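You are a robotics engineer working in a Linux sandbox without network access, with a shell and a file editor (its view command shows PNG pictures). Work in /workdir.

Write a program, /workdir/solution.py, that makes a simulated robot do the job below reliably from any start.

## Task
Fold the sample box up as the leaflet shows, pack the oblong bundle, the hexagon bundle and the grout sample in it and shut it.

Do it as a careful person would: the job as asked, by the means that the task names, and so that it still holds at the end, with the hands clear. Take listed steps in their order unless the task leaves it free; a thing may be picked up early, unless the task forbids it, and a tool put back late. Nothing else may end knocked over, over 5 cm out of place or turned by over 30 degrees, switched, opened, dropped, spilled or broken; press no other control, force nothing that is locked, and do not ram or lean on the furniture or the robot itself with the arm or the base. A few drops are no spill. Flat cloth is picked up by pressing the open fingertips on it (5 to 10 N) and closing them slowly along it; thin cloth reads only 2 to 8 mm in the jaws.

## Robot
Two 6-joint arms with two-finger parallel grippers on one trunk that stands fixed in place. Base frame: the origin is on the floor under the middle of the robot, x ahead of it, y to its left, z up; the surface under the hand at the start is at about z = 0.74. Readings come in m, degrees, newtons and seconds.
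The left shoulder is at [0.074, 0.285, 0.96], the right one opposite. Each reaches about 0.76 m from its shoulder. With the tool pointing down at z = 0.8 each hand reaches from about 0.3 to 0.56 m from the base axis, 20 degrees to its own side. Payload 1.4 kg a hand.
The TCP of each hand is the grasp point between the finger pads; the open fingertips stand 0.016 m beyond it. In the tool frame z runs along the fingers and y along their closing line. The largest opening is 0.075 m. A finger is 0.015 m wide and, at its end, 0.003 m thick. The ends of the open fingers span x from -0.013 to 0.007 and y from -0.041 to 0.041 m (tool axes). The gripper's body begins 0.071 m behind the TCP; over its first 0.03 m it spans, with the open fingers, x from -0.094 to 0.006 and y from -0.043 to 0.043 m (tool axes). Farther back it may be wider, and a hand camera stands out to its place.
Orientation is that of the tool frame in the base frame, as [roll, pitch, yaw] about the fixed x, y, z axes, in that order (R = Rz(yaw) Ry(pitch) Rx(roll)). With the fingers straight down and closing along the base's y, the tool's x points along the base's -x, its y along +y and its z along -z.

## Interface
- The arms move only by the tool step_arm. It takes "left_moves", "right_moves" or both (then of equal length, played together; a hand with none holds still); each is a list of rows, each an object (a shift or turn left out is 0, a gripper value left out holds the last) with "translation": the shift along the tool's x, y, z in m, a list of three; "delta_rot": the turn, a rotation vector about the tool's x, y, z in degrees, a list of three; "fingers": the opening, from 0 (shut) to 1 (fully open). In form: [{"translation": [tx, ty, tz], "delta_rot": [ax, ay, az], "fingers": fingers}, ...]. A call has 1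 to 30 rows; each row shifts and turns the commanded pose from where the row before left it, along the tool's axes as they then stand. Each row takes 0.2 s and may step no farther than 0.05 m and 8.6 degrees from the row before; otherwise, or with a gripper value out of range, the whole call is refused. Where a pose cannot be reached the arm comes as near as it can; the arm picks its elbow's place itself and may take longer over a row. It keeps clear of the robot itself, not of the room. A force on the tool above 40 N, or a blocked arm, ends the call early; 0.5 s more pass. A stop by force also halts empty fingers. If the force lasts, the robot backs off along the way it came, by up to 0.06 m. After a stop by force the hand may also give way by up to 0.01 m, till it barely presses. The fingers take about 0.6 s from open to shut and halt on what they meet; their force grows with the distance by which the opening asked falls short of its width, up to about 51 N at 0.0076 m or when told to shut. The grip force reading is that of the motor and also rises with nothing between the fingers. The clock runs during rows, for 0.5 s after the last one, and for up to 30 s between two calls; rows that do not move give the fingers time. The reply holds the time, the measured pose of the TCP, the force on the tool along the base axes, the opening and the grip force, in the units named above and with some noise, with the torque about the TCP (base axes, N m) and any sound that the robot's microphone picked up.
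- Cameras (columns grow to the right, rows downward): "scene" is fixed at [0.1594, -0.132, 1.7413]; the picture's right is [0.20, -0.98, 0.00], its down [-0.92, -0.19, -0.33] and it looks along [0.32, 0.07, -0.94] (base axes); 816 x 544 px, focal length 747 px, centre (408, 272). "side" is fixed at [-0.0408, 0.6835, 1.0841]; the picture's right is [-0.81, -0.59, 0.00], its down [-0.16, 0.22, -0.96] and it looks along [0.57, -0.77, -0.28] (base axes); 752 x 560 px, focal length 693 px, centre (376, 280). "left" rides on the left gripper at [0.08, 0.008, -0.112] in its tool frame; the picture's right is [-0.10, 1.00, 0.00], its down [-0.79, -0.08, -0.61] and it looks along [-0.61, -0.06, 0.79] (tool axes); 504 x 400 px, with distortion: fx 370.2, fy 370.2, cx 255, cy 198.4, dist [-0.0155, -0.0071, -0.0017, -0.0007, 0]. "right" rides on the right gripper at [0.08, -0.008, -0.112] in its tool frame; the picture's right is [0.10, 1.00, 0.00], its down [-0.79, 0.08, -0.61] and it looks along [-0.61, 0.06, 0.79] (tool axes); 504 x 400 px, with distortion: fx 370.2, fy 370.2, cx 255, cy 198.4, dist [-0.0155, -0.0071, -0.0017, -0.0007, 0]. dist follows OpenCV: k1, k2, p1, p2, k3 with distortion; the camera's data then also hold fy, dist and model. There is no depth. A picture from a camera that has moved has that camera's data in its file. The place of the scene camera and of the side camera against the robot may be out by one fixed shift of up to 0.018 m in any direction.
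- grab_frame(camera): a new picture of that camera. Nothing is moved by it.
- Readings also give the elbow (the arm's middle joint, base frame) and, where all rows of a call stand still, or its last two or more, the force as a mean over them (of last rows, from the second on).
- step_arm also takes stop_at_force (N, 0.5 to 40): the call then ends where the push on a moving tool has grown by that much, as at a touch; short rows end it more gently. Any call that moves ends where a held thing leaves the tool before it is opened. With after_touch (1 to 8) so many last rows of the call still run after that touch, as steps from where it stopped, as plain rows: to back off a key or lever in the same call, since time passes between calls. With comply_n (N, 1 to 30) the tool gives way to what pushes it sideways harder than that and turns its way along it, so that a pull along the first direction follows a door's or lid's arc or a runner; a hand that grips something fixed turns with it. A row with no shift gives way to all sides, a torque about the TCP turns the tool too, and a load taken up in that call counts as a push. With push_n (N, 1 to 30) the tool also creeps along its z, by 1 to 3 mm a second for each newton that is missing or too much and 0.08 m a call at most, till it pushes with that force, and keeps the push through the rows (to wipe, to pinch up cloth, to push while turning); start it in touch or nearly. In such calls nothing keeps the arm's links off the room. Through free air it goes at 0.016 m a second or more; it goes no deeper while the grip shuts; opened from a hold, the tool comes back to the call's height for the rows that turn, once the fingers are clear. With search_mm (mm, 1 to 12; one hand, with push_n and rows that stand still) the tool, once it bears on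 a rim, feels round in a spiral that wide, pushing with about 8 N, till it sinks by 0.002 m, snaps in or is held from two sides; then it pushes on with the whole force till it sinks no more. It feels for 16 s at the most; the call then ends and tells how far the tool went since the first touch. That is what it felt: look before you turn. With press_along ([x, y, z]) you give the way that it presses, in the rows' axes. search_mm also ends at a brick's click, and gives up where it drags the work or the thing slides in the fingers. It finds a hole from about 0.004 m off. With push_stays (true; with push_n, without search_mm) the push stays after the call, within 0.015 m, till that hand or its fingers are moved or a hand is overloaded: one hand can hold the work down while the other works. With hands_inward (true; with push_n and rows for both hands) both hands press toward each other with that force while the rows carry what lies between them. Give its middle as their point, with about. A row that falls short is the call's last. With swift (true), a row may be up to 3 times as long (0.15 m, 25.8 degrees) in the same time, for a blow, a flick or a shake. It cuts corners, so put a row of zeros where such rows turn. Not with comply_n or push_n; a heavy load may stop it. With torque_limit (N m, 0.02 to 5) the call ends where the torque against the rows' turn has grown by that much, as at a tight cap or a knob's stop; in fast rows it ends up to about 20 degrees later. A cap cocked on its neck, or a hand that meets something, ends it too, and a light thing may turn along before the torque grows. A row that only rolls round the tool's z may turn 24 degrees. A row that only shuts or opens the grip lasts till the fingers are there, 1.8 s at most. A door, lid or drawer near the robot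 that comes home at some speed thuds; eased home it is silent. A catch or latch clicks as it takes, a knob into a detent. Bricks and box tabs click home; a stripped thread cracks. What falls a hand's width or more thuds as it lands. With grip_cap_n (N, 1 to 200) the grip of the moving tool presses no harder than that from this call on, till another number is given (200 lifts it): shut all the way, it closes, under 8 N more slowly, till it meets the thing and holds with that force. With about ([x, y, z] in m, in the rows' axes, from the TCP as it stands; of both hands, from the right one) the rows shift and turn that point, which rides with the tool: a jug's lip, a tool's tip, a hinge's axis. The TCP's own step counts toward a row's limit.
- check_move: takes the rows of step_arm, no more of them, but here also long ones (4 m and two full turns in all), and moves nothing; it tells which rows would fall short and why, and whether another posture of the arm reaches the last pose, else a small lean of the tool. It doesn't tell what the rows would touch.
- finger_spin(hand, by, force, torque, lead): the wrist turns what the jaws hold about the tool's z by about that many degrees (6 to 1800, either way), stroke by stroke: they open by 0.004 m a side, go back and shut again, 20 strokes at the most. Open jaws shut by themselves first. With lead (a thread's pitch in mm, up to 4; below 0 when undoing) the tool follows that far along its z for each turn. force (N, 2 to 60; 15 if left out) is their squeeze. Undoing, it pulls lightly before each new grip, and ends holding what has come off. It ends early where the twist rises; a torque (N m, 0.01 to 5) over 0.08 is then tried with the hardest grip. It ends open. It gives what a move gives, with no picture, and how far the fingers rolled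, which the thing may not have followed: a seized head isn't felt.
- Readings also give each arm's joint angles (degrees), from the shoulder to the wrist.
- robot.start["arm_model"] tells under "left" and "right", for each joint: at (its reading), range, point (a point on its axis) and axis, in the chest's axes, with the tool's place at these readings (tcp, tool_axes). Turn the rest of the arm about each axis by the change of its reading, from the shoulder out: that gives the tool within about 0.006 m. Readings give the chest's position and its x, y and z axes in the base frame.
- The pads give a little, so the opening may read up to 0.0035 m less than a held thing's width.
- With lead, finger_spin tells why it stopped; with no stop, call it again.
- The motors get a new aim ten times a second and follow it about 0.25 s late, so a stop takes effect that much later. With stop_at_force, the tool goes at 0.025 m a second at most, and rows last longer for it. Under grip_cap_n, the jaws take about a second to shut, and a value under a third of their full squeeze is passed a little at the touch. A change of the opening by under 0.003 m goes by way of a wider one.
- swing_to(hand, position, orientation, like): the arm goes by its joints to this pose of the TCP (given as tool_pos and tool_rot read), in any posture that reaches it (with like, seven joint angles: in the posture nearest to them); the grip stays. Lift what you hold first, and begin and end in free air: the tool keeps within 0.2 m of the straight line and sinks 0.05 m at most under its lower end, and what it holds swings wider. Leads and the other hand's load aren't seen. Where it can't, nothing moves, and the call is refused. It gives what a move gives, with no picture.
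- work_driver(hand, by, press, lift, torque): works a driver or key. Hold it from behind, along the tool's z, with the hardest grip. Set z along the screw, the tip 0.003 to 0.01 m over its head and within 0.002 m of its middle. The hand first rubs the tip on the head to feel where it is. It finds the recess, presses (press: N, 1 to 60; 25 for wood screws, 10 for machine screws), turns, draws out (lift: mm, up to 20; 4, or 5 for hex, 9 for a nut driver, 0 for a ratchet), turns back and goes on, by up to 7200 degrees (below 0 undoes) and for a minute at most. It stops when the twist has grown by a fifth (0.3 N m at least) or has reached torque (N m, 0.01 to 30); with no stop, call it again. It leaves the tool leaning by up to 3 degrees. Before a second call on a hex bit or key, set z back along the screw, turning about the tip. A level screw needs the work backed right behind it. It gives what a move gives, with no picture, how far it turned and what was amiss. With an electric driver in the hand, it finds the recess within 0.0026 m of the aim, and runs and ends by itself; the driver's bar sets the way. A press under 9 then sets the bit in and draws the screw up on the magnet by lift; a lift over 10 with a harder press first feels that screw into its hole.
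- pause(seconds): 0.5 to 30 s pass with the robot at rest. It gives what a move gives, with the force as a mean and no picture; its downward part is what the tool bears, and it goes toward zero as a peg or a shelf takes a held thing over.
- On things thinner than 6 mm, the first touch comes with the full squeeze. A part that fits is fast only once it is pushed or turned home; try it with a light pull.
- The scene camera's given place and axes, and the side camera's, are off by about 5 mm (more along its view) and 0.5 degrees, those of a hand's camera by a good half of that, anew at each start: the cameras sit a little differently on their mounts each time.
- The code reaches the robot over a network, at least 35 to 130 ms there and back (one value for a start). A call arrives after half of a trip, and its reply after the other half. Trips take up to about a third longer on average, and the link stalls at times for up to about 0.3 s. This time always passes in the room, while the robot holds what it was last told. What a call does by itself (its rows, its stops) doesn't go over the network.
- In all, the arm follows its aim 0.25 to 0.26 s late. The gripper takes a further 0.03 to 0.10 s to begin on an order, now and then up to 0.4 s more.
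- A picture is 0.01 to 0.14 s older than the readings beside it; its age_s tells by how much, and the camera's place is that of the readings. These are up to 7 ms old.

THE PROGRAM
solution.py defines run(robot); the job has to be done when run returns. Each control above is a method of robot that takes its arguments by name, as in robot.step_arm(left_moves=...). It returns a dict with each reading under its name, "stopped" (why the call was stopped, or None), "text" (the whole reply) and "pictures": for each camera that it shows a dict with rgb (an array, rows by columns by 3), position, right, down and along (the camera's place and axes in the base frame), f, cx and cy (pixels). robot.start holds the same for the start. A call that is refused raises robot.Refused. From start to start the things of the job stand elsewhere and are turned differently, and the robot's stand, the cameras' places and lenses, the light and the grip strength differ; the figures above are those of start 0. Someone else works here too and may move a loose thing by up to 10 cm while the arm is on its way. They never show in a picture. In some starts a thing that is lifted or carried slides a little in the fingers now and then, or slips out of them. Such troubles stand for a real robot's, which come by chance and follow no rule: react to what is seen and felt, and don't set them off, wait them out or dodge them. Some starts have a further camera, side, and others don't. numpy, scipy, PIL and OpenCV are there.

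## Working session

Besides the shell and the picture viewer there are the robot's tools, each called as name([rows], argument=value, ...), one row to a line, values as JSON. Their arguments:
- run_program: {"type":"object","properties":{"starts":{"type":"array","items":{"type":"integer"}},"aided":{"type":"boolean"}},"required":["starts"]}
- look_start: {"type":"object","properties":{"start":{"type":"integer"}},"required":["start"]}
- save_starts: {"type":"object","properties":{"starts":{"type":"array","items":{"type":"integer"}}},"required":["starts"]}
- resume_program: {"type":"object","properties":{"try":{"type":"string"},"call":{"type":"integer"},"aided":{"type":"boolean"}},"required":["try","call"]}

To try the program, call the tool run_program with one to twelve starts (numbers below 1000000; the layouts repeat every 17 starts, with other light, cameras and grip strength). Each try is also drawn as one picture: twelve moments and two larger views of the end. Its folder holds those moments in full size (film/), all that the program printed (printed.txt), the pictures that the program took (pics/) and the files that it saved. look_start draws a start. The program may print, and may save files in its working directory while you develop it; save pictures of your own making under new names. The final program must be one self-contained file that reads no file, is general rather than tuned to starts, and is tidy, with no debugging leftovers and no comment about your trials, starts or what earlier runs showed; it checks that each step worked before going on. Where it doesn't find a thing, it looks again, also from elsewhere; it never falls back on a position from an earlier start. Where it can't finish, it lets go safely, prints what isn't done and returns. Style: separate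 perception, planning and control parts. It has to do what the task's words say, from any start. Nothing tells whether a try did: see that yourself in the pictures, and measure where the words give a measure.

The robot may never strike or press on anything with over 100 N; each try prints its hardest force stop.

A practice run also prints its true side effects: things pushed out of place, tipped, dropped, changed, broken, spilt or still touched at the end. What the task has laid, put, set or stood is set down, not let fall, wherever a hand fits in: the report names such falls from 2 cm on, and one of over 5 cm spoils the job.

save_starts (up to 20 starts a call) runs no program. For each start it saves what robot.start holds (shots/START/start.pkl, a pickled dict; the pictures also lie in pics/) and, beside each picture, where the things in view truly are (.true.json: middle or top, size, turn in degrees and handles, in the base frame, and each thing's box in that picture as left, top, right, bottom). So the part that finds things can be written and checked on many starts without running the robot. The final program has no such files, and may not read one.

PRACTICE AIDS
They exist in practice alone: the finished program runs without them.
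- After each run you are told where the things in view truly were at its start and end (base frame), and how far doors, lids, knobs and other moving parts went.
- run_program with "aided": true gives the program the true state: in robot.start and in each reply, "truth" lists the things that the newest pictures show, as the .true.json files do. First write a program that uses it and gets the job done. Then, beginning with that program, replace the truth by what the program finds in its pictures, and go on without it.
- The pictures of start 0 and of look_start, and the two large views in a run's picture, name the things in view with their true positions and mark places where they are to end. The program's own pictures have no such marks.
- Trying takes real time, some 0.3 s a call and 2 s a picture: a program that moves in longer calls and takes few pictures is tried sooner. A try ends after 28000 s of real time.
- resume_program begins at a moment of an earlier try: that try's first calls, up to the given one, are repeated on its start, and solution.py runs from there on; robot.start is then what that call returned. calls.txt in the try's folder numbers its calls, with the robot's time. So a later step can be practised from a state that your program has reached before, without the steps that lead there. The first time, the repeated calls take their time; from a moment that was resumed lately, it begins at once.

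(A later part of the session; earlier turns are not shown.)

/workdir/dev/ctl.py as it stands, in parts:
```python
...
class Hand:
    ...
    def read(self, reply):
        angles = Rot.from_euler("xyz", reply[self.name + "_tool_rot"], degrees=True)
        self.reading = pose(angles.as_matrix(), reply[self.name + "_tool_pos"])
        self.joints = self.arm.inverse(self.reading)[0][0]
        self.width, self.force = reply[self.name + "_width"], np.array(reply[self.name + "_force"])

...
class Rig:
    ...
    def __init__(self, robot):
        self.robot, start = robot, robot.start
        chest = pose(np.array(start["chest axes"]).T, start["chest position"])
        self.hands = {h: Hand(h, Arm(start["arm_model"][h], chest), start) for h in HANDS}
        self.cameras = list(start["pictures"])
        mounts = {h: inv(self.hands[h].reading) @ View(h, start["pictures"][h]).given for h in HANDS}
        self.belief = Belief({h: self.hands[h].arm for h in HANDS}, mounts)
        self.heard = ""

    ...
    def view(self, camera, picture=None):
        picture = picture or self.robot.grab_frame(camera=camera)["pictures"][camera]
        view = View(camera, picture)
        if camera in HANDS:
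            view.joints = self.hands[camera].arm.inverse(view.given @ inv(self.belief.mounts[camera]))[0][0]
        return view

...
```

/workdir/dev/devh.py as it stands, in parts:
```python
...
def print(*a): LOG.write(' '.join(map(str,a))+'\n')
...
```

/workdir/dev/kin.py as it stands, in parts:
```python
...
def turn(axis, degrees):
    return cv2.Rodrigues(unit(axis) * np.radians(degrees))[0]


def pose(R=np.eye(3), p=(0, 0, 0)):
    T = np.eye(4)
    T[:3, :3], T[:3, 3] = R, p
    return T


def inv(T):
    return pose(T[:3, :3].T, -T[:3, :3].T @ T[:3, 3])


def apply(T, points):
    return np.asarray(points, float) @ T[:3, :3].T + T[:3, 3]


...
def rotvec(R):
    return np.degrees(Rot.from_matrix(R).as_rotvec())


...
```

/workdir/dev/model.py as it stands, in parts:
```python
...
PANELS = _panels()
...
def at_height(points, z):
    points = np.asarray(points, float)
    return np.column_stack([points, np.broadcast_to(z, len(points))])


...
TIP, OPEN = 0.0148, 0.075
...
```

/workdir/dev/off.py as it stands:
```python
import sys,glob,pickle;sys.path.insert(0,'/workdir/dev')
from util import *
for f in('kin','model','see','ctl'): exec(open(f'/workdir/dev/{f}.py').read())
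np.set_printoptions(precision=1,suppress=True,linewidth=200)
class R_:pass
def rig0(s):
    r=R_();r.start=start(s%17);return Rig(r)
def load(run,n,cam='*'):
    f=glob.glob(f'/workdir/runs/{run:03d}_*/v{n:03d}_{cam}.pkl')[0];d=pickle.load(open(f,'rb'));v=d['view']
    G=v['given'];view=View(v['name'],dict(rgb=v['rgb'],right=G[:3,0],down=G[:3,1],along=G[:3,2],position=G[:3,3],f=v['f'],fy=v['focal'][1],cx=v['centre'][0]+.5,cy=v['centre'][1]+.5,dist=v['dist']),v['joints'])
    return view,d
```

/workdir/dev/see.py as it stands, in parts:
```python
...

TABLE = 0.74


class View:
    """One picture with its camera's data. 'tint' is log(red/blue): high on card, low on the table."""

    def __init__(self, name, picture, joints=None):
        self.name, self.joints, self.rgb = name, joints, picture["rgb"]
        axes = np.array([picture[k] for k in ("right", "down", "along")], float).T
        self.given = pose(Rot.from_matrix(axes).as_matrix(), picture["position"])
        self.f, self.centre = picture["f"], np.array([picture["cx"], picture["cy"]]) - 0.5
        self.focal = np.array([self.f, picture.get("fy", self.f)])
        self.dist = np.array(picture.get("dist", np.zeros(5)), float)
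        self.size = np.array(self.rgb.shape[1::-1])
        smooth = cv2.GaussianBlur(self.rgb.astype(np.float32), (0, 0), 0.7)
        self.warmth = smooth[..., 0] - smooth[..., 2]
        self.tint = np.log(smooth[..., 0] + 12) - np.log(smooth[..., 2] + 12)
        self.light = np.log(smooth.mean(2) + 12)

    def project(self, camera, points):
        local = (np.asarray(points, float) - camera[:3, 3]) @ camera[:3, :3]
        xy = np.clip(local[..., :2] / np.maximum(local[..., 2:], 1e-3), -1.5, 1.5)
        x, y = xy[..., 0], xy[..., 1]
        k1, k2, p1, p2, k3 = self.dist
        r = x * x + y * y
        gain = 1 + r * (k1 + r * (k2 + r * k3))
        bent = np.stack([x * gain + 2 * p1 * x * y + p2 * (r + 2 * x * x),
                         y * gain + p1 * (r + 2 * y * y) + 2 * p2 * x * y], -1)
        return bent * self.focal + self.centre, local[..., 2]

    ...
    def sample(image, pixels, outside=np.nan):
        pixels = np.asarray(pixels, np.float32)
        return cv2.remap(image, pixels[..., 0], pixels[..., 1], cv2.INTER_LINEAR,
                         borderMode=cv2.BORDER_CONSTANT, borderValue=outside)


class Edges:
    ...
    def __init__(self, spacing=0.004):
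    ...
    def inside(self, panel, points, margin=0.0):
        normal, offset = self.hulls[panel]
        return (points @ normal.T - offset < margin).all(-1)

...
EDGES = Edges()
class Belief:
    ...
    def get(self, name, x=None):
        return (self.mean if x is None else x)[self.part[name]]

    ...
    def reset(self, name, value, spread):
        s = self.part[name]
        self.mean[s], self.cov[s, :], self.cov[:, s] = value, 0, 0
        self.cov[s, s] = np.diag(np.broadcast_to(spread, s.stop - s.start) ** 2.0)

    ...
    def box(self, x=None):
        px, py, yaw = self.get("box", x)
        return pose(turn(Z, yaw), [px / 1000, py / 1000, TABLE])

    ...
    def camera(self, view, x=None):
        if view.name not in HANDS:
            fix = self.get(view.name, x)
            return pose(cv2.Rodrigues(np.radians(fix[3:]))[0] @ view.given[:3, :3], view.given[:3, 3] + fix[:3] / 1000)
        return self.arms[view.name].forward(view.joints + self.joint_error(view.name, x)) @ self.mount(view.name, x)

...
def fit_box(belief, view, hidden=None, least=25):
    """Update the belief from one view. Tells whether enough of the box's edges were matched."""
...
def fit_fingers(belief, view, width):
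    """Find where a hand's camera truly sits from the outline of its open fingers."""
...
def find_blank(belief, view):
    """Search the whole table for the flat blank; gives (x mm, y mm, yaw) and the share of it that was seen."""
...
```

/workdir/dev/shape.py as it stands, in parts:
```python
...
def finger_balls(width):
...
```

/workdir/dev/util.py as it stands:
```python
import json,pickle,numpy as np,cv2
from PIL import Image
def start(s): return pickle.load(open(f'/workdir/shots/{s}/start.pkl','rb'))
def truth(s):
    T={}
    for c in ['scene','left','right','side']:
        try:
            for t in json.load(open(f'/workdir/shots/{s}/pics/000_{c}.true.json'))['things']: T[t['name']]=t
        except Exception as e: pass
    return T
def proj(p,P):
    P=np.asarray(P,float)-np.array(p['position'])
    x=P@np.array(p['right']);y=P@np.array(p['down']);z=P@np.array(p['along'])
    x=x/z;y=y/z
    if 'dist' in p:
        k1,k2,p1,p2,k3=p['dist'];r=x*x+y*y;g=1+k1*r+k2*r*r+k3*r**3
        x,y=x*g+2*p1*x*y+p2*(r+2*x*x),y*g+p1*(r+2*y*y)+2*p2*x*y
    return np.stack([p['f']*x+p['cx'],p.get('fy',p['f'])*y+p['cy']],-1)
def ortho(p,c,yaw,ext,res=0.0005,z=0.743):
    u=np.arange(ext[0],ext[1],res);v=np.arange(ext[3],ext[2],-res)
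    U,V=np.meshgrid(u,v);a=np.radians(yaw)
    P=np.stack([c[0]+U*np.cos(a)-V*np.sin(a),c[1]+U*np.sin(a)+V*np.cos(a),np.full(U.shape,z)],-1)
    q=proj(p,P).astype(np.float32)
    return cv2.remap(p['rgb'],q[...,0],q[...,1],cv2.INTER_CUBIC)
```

View /tmp/m.png

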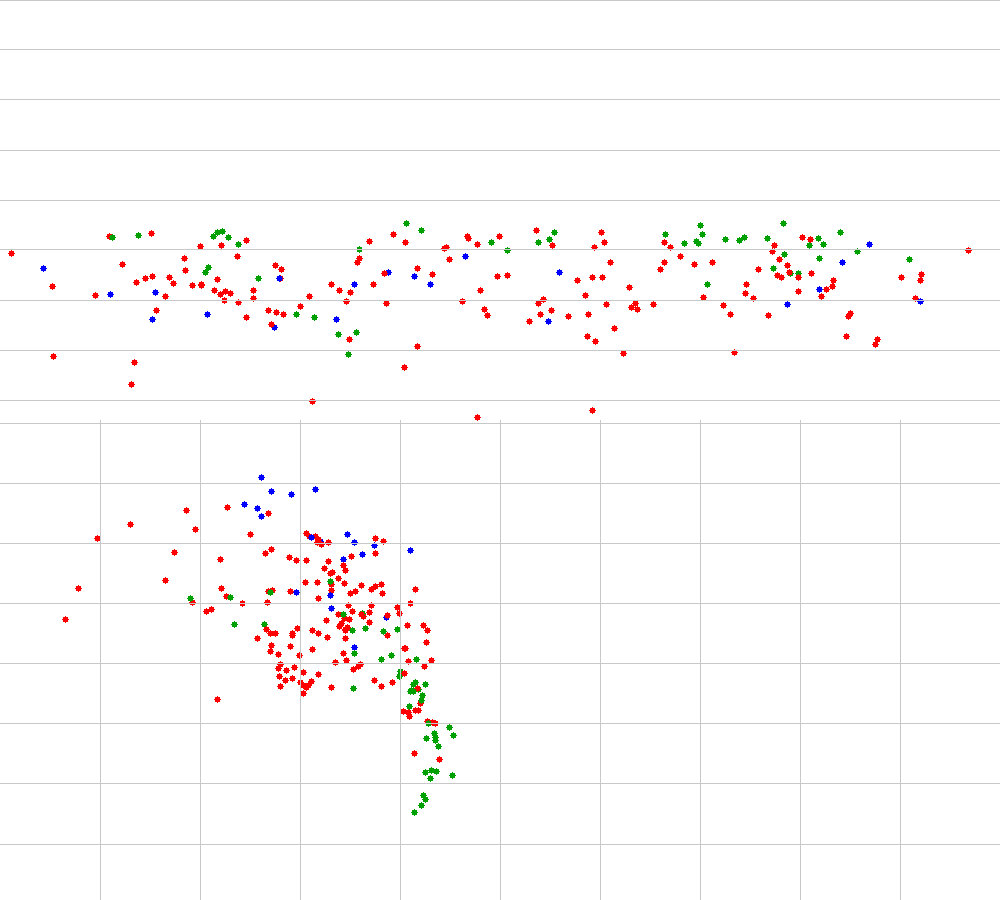

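```bash
cd /workdir; cat > /tmp/t2.py <<'E'
exec(open('/workdir/dev/off.py').read());exec(open('/workdir/dev/shape.py').read())
arm,body=pickle.load(open('/tmp/probe.pkl','rb'));nf=len(finger_balls(0))
def boxd(B,lo,hi):
    d=np.maximum(np.array(lo)-B[:,:3],B[:,:3]-hi);return np.linalg.norm(np.maximum(d,0),axis=1)+np.minimum(d.max(1),0)-B[:,3]
rows=[]
for h,T,a in body:
    hb=a[:nf+20];s=1 if h=='left' else -1
    d1=boxd(hb,[-.1,-.45,.80],[.16,.45,.885])
    own=np.vstack([a[nf+20:nf+25],[[.06,s*.3,.92,.05],[.07,s*.3,.96,.05]]])
    d2=(np.linalg.norm(hb[:,None,:3]-own[None,:,:3],axis=2)-hb[:,None,3]-own[None,:,3]).min()
    d3=(np.hypot(a[:,0],a[:,1])-a[:,3]).min()
    rows.append((1000*d1.min(),1000*d2,1000*d3,1000*hb[d1.argmin(),2]))
rows=np.array(rows);print(np.percentile(rows[:,0],[0,10,25,50,75,90,100]));print(rows[rows[:,0]>15])
print(rows[rows[:,0]<-8])
E
python3 /tmp/t2.py
```

```text
[-36.3 -13.3  -6.8   0.7   6.8  16.   69.3]
[[ 60.4   8.7 230.9 967.4]
 [ 28.9   4.6 267.4 935.9]
 [ 51.9   4.7 259.9 896.2]
 [ 53.5   8.2 257.4 960.5]
 [ 54.5  -0.7 260.2 903.9]
 [ 52.2   1.3 259.9 895.4]
 [ 26.4   7.6 258.8 933.4]
 [ 16.1 151.1 169.9 806.8]
 [ 16.9  66.4 259.4 840.7]
 [ 23.   -5.8 200.1 899. ]
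 [ 24.7  -8.9 246.  888.6]
 [ 34.7   9.  237.4 941.7]
 [ 15.4  16.9 182.  902.7]
 [ 69.3   3.1 239.  976.3]
 [ 18.3  19.1 218.1 925.3]
 [ 18.7  12.2 225.  925.7]
 [ 35.6  17.3 241.1 942.6]
 [ 18.3  12.2 247.2 905.6]
 [ 30.3  -1.7 243.4 882.5]
 [ 47.8   1.9 257.4 889.1]
 [ 21.3  11.2 269.4 928.3]
 [ 36.6   9.  250.5 943.6]
 [ 17.5   9.  196.3 904.8]]
[[ -9.7  12.7 250.7 877.7]
 [-13.  119.4  80.6 877.1]
 [-21.6   6.9 238.3 885.4]
 [ -8.7   0.5 213.2 878.7]
 [ -9.9   2.2 238.9 897.1]
 [-13.3  -0.3 222.9 874. ]
 [-26.4  15.4 277.5 880.6]
 [-26.6   7.4 285.3 880.4]
 [-12.4 142.3  94.8 884.4]
 [-11.5  14.3 246.8 875.8]
 [-12.5  12.5 155.3 872.6]
 [ -8.7  99.8 155.4 886.3]
 [-25.1 198.3  91.9 872.7]
 [-10.6 179.3  84.2 913.6]
 [-19.3 105.1 158.3 887.7]
 [-36.3 115.5 103.  870.7]
 [-21.  108.7 152.5 886. ]
 [-10.1 180.8  67.9 873.9]
 [-13.9  15.2 254.2 893.1]
 [ -9.2  23.3 250.5 897.8]
 [-17.  180.  101.1 890. ]
 [-15.8  21.6 257.5 891.2]
 [-12.8  16.4 247.8 874.6]
 [ -8.8 174.9  98.5 884.7]
 [-20.3  -1.2 118.  867.1]
 [-11.4   2.6 232.9 885.3]
 [-12.  205.8 145.5 895. ]
 [-22.6 108.6 107.9 884.4]
 [-13.1  21.4 118.8 875.7]
 [-22.5  22.5 152.1 864.9]
 [-12.3  45.1 176.4 880.8]
 [-20.4  36.9  71.3 867. ]
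 [ -8.4 192.  160.3 860.5]
 [-24.7 155.9 130.2 882.3]
 [-11.5 179.8 101.9 877.6]
 [-19.  151.  148.5 881.6]
 [-21.  137.1 164.2 886. ]
 [-10.    5.4 212.  876.4]
 [ -8.2  63.9 127.  882.3]
 [-11.   -0.5 257.9 896. ]
 [-20.8  19.8 183.8 866.5]
 [-25.6 168.2  91.1 881.4]
 [-12.   45.4 196.8 895. ]
 [ -9.4  30.1 138.9 878. ]
 [-10.4   3.8 226.1 865.7]
 [-25.2  15.8 260.3 881.8]
 [ -8.3  67.1 244.  885.1]
 [-31.5  67.1 292.7 875.5]]
```

```bash
cd /workdir; python3 - <<'E'
import sys;sys.path.insert(0,'dev')
from util import *
for s in range(17):
    T=truth(s);print(s,[(k,v['centre'][:2],v.get('yaw'),v.get('size')) for k,v in T.items() if not k.startswith('sample box') and k not in('oblong bundle','hexagon bundle','grout sample')],[(k[:3],v['centre'][:2]) for k,v in T.items() if k in('oblong bundle','hexagon bundle','grout sample')])
E
```

```text
0 [] [('obl', [0.444, -0.365]), ('hex', [0.358, -0.232]), ('gro', [0.57, -0.247])]
1 [] [('obl', [0.649, -0.332]), ('hex', [0.409, -0.141]), ('gro', [0.619, -0.149])]
2 [] [('obl', [0.384, -0.218]), ('hex', [0.684, -0.162]), ('gro', [0.3, -0.131])]
3 [] [('obl', [0.377, -0.187]), ('hex', [0.243, -0.056]), ('gro', [0.504, -0.123])]
4 [('leaflet', [0.615, 0.106], -85.0, [0.42, 0.193, 0.265])] [('obl', [0.37, -0.219]), ('hex', [0.319, -0.109]), ('gro', [0.614, -0.173])]
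5 [] [('obl', [0.662, 0.043]), ('hex', [0.569, -0.095]), ('gro', [0.526, -0.173])]
6 [] [('obl', [0.535, -0.259]), ('hex', [0.381, -0.212]), ('gro', [0.598, -0.146])]
7 [] [('obl', [0.386, -0.288]), ('hex', [0.457, -0.166]), ('gro', [0.518, -0.301])]
8 [] [('obl', [0.495, -0.144]), ('hex', [0.321, -0.141]), ('gro', [0.515, -0.251])]
9 [] [('obl', [0.42, -0.293]), ('hex', [0.314, -0.195]), ('gro', [0.696, -0.176])]
10 [] [('obl', [0.485, -0.237]), ('hex', [0.308, -0.148]), ('gro', [0.247, 0.006])]
11 [] [('obl', [0.489, -0.234]), ('hex', [0.333, -0.143]), ('gro', [0.676, -0.193])]
12 [] [('obl', [0.546, -0.121]), ('hex', [0.39, -0.095]), ('gro', [0.476, -0.206])]
13 [] [('obl', [0.417, -0.363]), ('hex', [0.395, -0.261]), ('gro', [0.685, -0.225])]
14 [] [('obl', [0.438, -0.375]), ('hex', [0.422, -0.221]), ('gro', [0.462, -0.143])]
15 [] [('obl', [0.294, -0.271]), ('hex', [0.466, -0.243]), ('gro', [0.249, -0.162])]
16 [('leaflet', [0.533, 0.324], -55.0, [0.42, 0.193, 0.265])] [('obl', [0.527, -0.093]), ('hex', [0.624, -0.027]), ('gro', [0.289, -0.089])]
```

```bash
cd /workdir; cat > /tmp/t.py <<'E'
exec(open('/workdir/dev/off.py').read())
rows=[];ims=[]
for s in range(17):
    rig=rig0(s);b=rig.belief;t=truth(s)['sample box'];b.reset('box',[1000*t['centre'][0],1000*t['centre'][1],t['yaw']],1)
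    out=[]
    for c in('scene','left','right'):
        v=rig.view(c,start(s)['pictures'][c]);L=np.log(cv2.GaussianBlur(v.rgb.astype(np.float32),(0,0),1.5)+12)
        card=(v.tint>0.25);blue=v.tint<-0.3
        f=lambda m:np.median(np.c_[(L[...,0]-L[...,2])[m],(L[...,1]-(L[...,0]+L[...,2])/2)[m],L.mean(2)[m]],axis=0) if m.sum()>200 else np.zeros(3)
        white=(v.light>5.1)&~card&(v.tint>-0.3)
        out.append(' '.join('%5.2f'%x for x in np.r_[f(card),f(blue),f(white)[:2]]))
    print(s,' | '.join(out))
    ims.append(np.hstack([cv2.resize(start(s)['pictures'][c]['rgb'],(200,160)) for c in('left','right')]))
ims+=[ims[0]*0]*3
Image.fromarray(np.vstack([np.hstack(ims[i:i+4]) for i in range(0,20,4)])).save('/tmp/m.png')
E
python3 /tmp/t.py
```

```text
0  0.38  0.04  4.75 -0.44  0.01  4.67 -0.05 -0.00 |  0.35  0.05  4.88 -0.47  0.01  4.77 -0.05  0.01 |  0.43  0.05  4.81 -0.40  0.01  4.63  0.03  0.01
1  0.35  0.06  4.81 -0.48  0.03  4.66 -0.09  0.01 |  0.36  0.06  4.66 -0.47  0.03  4.58 -0.02  0.01 |  0.36  0.06  4.85 -0.46  0.02  4.75 -0.01  0.01
2  0.36  0.06  4.83 -0.45  0.02  4.75 -0.05  0.01 |  0.40  0.06  4.69 -0.43  0.02  4.61  0.01  0.01 |  0.36  0.05  4.77 -0.46  0.02  4.60 -0.03  0.01
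3  0.47  0.05  4.81 -0.35  0.02  4.71  0.09  0.00 |  0.37  0.07  4.80 -0.46  0.04  4.64 -0.01  0.02 |  0.35  0.07  4.81 -0.47  0.04  4.65 -0.03  0.02
4  0.39  0.06  4.73 -0.39  0.03  4.63 -0.06  0.01 |  0.39  0.06  4.86 -0.44  0.02  4.67 -0.02  0.01 |  0.40  0.07  4.93 -0.40  0.03  4.70  0.00  0.02
5  0.36  0.07  4.94 -0.44  0.03  4.89 -0.09  0.02 |  0.42  0.07  4.83 -0.39  0.03  4.71  0.02  0.01 |  0.34  0.08  5.09 -0.43  0.04  4.95  0.01  0.02
6  0.37  0.05  4.90 -0.41  0.01  4.81 -0.05  0.00 |  0.40  0.06  4.91 -0.40  0.02  4.82 -0.00  0.02 |  0.37  0.05  5.00 -0.37  0.01  4.85  0.00  0.00
7  0.39  0.06  4.91 -0.39  0.02  4.78 -0.05  0.01 |  0.50  0.06  4.86 -0.32  0.02  4.77  0.08  0.00 |  0.43  0.07  4.90 -0.38  0.03  4.86  0.00  0.01
8  0.40  0.04  4.68 -0.41  0.01  4.67 -0.04 -0.00 |  0.36  0.04  4.77 -0.47  0.00  4.61 -0.05 -0.00 |  0.38  0.04  5.02 -0.43  0.01  4.80 -0.01  0.00
9  0.46  0.08  4.88 -0.34  0.04  4.75  0.00  0.02 |  0.46  0.07  4.84 -0.33  0.04  4.70  0.05  0.02 |  0.40  0.08  4.86 -0.40  0.04  4.69 -0.00  0.02
10  0.43  0.05  4.90 -0.36  0.01  4.72 -0.04 -0.00 |  0.56  0.06  4.89 -0.30  0.03  4.74  0.13  0.01 |  0.50  0.07  4.88 -0.31  0.03  4.50  0.10  0.02
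11  0.33  0.07  4.89 -0.46  0.03  4.77 -0.07  0.02 |  0.41  0.06  4.88 -0.39  0.02  4.70  0.03  0.01 |  0.36  0.06  4.97 -0.41  0.02  4.70  0.01  0.01
12  0.36  0.05  4.96 -0.43  0.01  4.89 -0.03  0.01 |  0.36  0.06  4.80 -0.46  0.02  4.75 -0.04  0.01 |  0.39  0.05  4.75 -0.43  0.02  4.66 -0.01  0.01
13  0.44  0.05  4.78 -0.37  0.02  4.72 -0.04  0.01 |  0.43  0.06  4.74 -0.39  0.02  4.70 -0.00  0.01 |  0.38  0.05  4.90 -0.42  0.01  4.76 -0.01  0.01
14  0.36  0.06  4.77 -0.45  0.02  4.70 -0.05  0.01 |  0.36  0.05  4.83 -0.47  0.01  4.67 -0.04  0.01 |  0.35  0.05  4.72 -0.46  0.01  4.63 -0.04  0.01
15  0.38  0.06  4.59 -0.46  0.03  4.52 -0.03  0.01 |  0.39  0.06  4.72 -0.45  0.02  4.58 -0.01  0.01 |  0.37  0.06  4.74 -0.46  0.02  4.54 -0.01  0.01
16  0.38  0.05  5.05 -0.36  0.01  4.95 -0.02 -0.01 |  0.37  0.05  4.98 -0.38  0.01  4.73  0.01  0.00 |  0.27  0.06  5.29 -0.42  0.01  5.06 -0.09 -0.00
```

View /tmp/m.png

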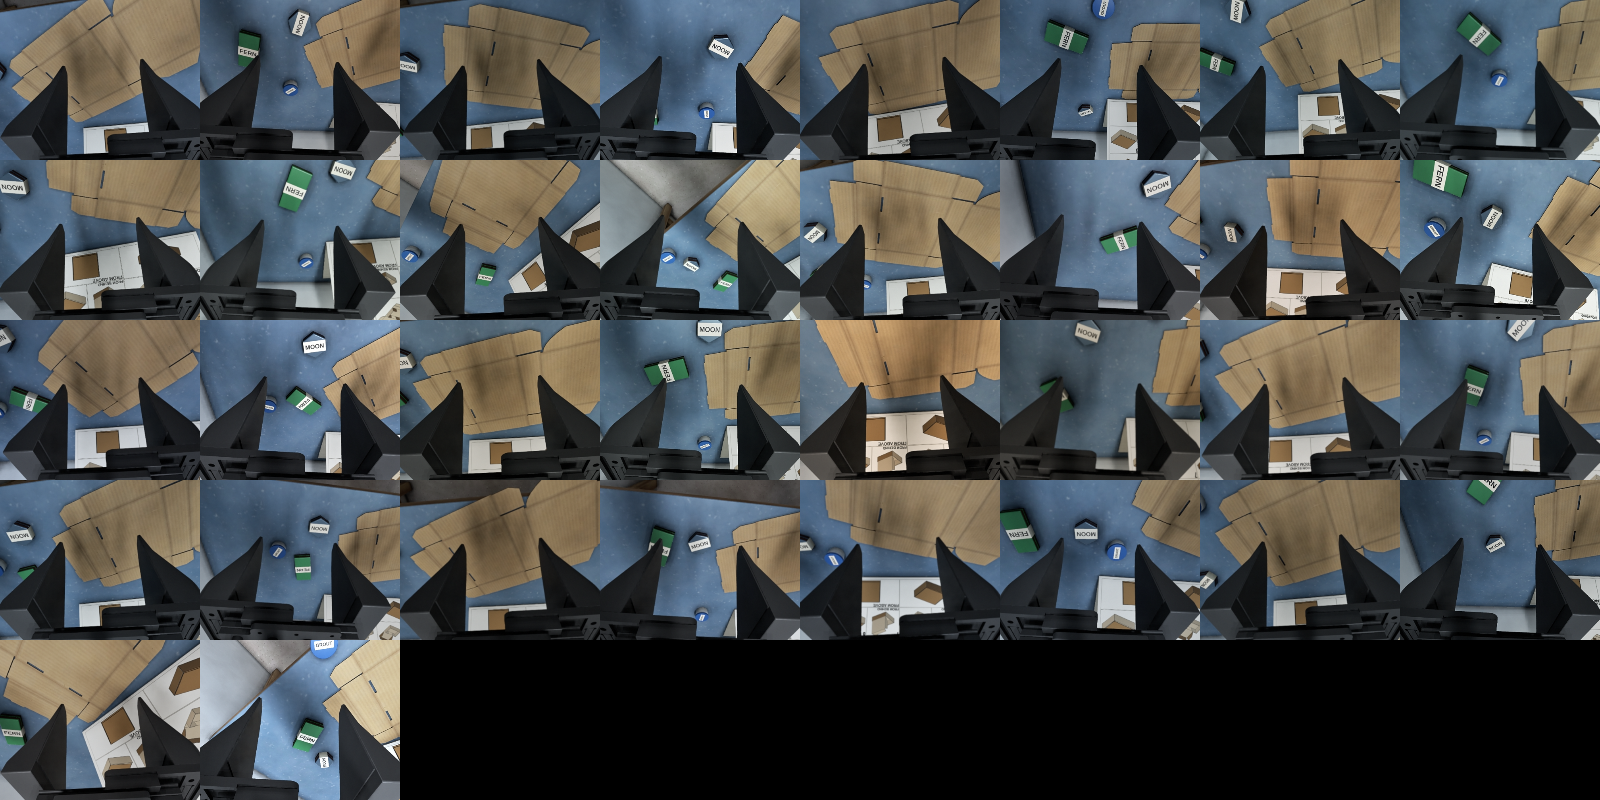

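```bash
cd /workdir; cat > dev/site.py <<'E'


LEAFLET = (0.193, 0.42, 0.265)


def best_fit(kind, rings, around, yaws):
    """Lay a pattern of weighted outlines over a map, at every place and turn; gives its score and its pose."""
    half = int(max(np.linalg.norm(ring, axis=1).max() for ring, _ in rings) / CELL) + 2
    padded, best = np.pad(np.float32(kind), half), (-np.inf, None)
    for yaw in yaws:
        pattern = np.zeros((2 * half + 1,) * 2, np.float32)
        for ring, weight in rings:
            cv2.fillPoly(pattern, [np.int32(16 * (ring @ turn(Z, yaw)[:2, :2].T / CELL + half))], weight, shift=4)
        score = np.where(around, cv2.matchTemplate(padded, pattern, cv2.TM_CCORR) / np.abs(pattern).sum(), -1)
        at = np.unravel_index(score.argmax(), score.shape)
        best = max(best, (score[at], pose(turn(Z, yaw), GRID[at])), key=lambda fit: fit[0])
    return best


def rectangle(x0, x1, y0, y1):
    return np.array([(x0, y0), (x1, y0), (x1, y1), (x0, y1)], float)


def find_site(belief, views):
    """The outline of the table and the pose of the leaflet (x from its front foot to the back), or None."""
    blue, pale = np.zeros((2, *GRID.shape[:2]), bool)
    for view in views:
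        pixels, depth = view.project(belief.camera(view), GRID)
        tint, light = (view.sample(image, pixels) for image in (view.tint, view.light))
        blue |= (depth > 0) & (tint < -0.27) & (light > 4.0)
        pale |= (depth > 0) & (tint > -0.16) & (light > 4.3)
    local = apply(inv(belief.box()), GRID.reshape(-1, 3))[:, :2]
    blank = np.any([EDGES.inside(i, local, 0.008) for i in range(len(PANELS))], 0).reshape(blue.shape)
    blue = cv2.morphologyEx(np.uint8(blue), cv2.MORPH_OPEN, np.ones((3, 3))) > 0
    labels = cv2.connectedComponents(cv2.dilate(np.uint8(blue | blank), np.ones((5, 5))))[1]
    blue &= labels == labels[blank][0]
    table = cv2.convexHull(np.float32(GRID[blue][:, :2]))[:, 0].astype(float)
    half = LEAFLET[1] / 2
    rings = [(rectangle(-0.03, 0.06, -half - 0.05, half + 0.05), 1), (rectangle(0, 0.06, -half, half), -1)]
    near = np.linalg.norm(GRID - belief.box()[:3, 3], axis=2) < 0.42
    score, leaflet = best_fit(np.where(blue | blank, 1, -1.0 * pale), rings, near, range(-80, 81, 2))
    return table, (leaflet if score > 0.5 else None), score, blue, pale
E
python3 - <<'E'
s=open('/workdir/dev/see.py').read()
s=s.replace('TABLE = 0.74\n','TABLE, CELL = 0.74, 0.005\nGRID = np.stack(np.broadcast_arrays(*np.meshgrid(np.arange(0, 1.0, CELL), np.arange(-0.7, 0.8, CELL)), TABLE), -1)\n')
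s=s.replace('def __init__(self, name, picture, joints=None):','def __init__(self, name, picture, joints=None, cast=0.0):').replace("np.log(smooth[..., 2] + 12)\n","np.log(smooth[..., 2] + 12) - cast\n")
s=s.replace('''    def project(self, camera, points):''','''    def cast(self):
        """The camera's colour cast: how far card and table together lie off their usual tints."""
        lit = self.tint[self.light > 4.3]
        usual = [np.median(part) - tint for part, tint in ((lit[lit > 0.24], 0.4), (lit[lit < -0.22], -0.41))
                 if len(part) > 3000]
        return float(np.mean(usual)) if usual else 0.0

    def project(self, camera, points):''')
open('/workdir/dev/see.py','w').write(s)
s=open('/workdir/dev/ctl.py').read()
s=s.replace('''        self.cameras = list(start["pictures"])
''','''        self.casts = {name: View(name, picture).cast() for name, picture in start["pictures"].items()}
''').replace("view = View(camera, picture)","view = View(camera, picture, cast=self.casts[camera])")
open('/workdir/dev/ctl.py','w').write(s)
E
sed -i "s/for f in('kin','model','see','ctl')/for f in('kin','model','shape','see','site','ctl')/" dev/off.py; mv dev/site.py dev/place.py; sed -i "s/'site'/'place'/" dev/off.py
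cat > /tmp/t.py <<'E'
exec(open('/workdir/dev/off.py').read())
ims=[];S={}
for s in range(17):
    rig=rig0(s);b=rig.belief;V=[rig.view(c,start(s)['pictures'][c]) for c in('scene','left','right')]
    at,sc=find_blank(b,V[0]);b.reset('box',at,[15,15,2]);fit_box(b,V[0])
    for v in V[1:]: fit_fingers(b,v,OPEN);fit_box(b,v)
    table,leaf,sc,blue,pale=find_site(b,V);S[s]=(table,leaf)
    im=np.zeros((*blue.shape,3),np.uint8);im[pale]=200;im[blue]=(50,80,160);im=cv2.resize(im,None,fx=2,fy=2,interpolation=0)
    P=lambda p:np.int32((np.array(p)[:,:2]-[0,-.7])/CELL*2)
    cv2.polylines(im,[P(table)],1,(0,255,0))
    for *_,r in PANELS.values(): cv2.polylines(im,[P(apply(b.box(),at_height(r,0)))],1,(255,128,0))
    if leaf is not None: cv2.polylines(im,[P(apply(leaf,at_height(rectangle(0,.193,-.21,.21),0)))],1,(255,0,0));print(s,round(sc,2),1000*apply(leaf,[.0965,0,0]),rotvec(leaf[:3,:3])[2])
    ims.append(cv2.resize(im.transpose(1,0,2)[::-1,::-1],(420,280)))
ims+=[ims[0]*0]*3;pickle.dump(S,open('/workdir/dev/sites.pkl','wb'))
Image.fromarray(np.vstack([np.hstack(ims[i:i+4]) for i in range(0,20,4)])).save('/tmp/m.png')
E
python3 /tmp/t.py
```

```text
0 0.91 [736.5 155.  740. ] 0.0
1 0.93 [786.4  98.4 740. ] 2.0
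2 0.9 [716.5 125.  740. ] 0.0
3 0.88 [681.  234.9 740. ] -6.000000000000001
4 0.92 [616.  120.1 740. ] 6.000000000000001
5 0.75 [624.4 336.  740. ] 52.0
6 0.94 [726.5 130.  740. ] 0.0
7 0.93 [741.   59.9 740. ] -6.000000000000001
8 0.89 [736.3 171.7 740. ] 4.0
9 0.84 [716.4 108.4 740. ] 2.0
10 0.75 [686.5 190.  740. ] 0.0
11 0.86 [741.4 103.4 740. ] 2.0
12 0.89 [781.4 193.4 740. ] 2.0
13 0.9 [766.5 105.  740. ] 0.0
14 0.93 [661.5  35.  740. ] 0.0
15 0.84 [691.5 135.  740. ] 0.0
16 0.87 [550. 309. 740.] 34.0
```

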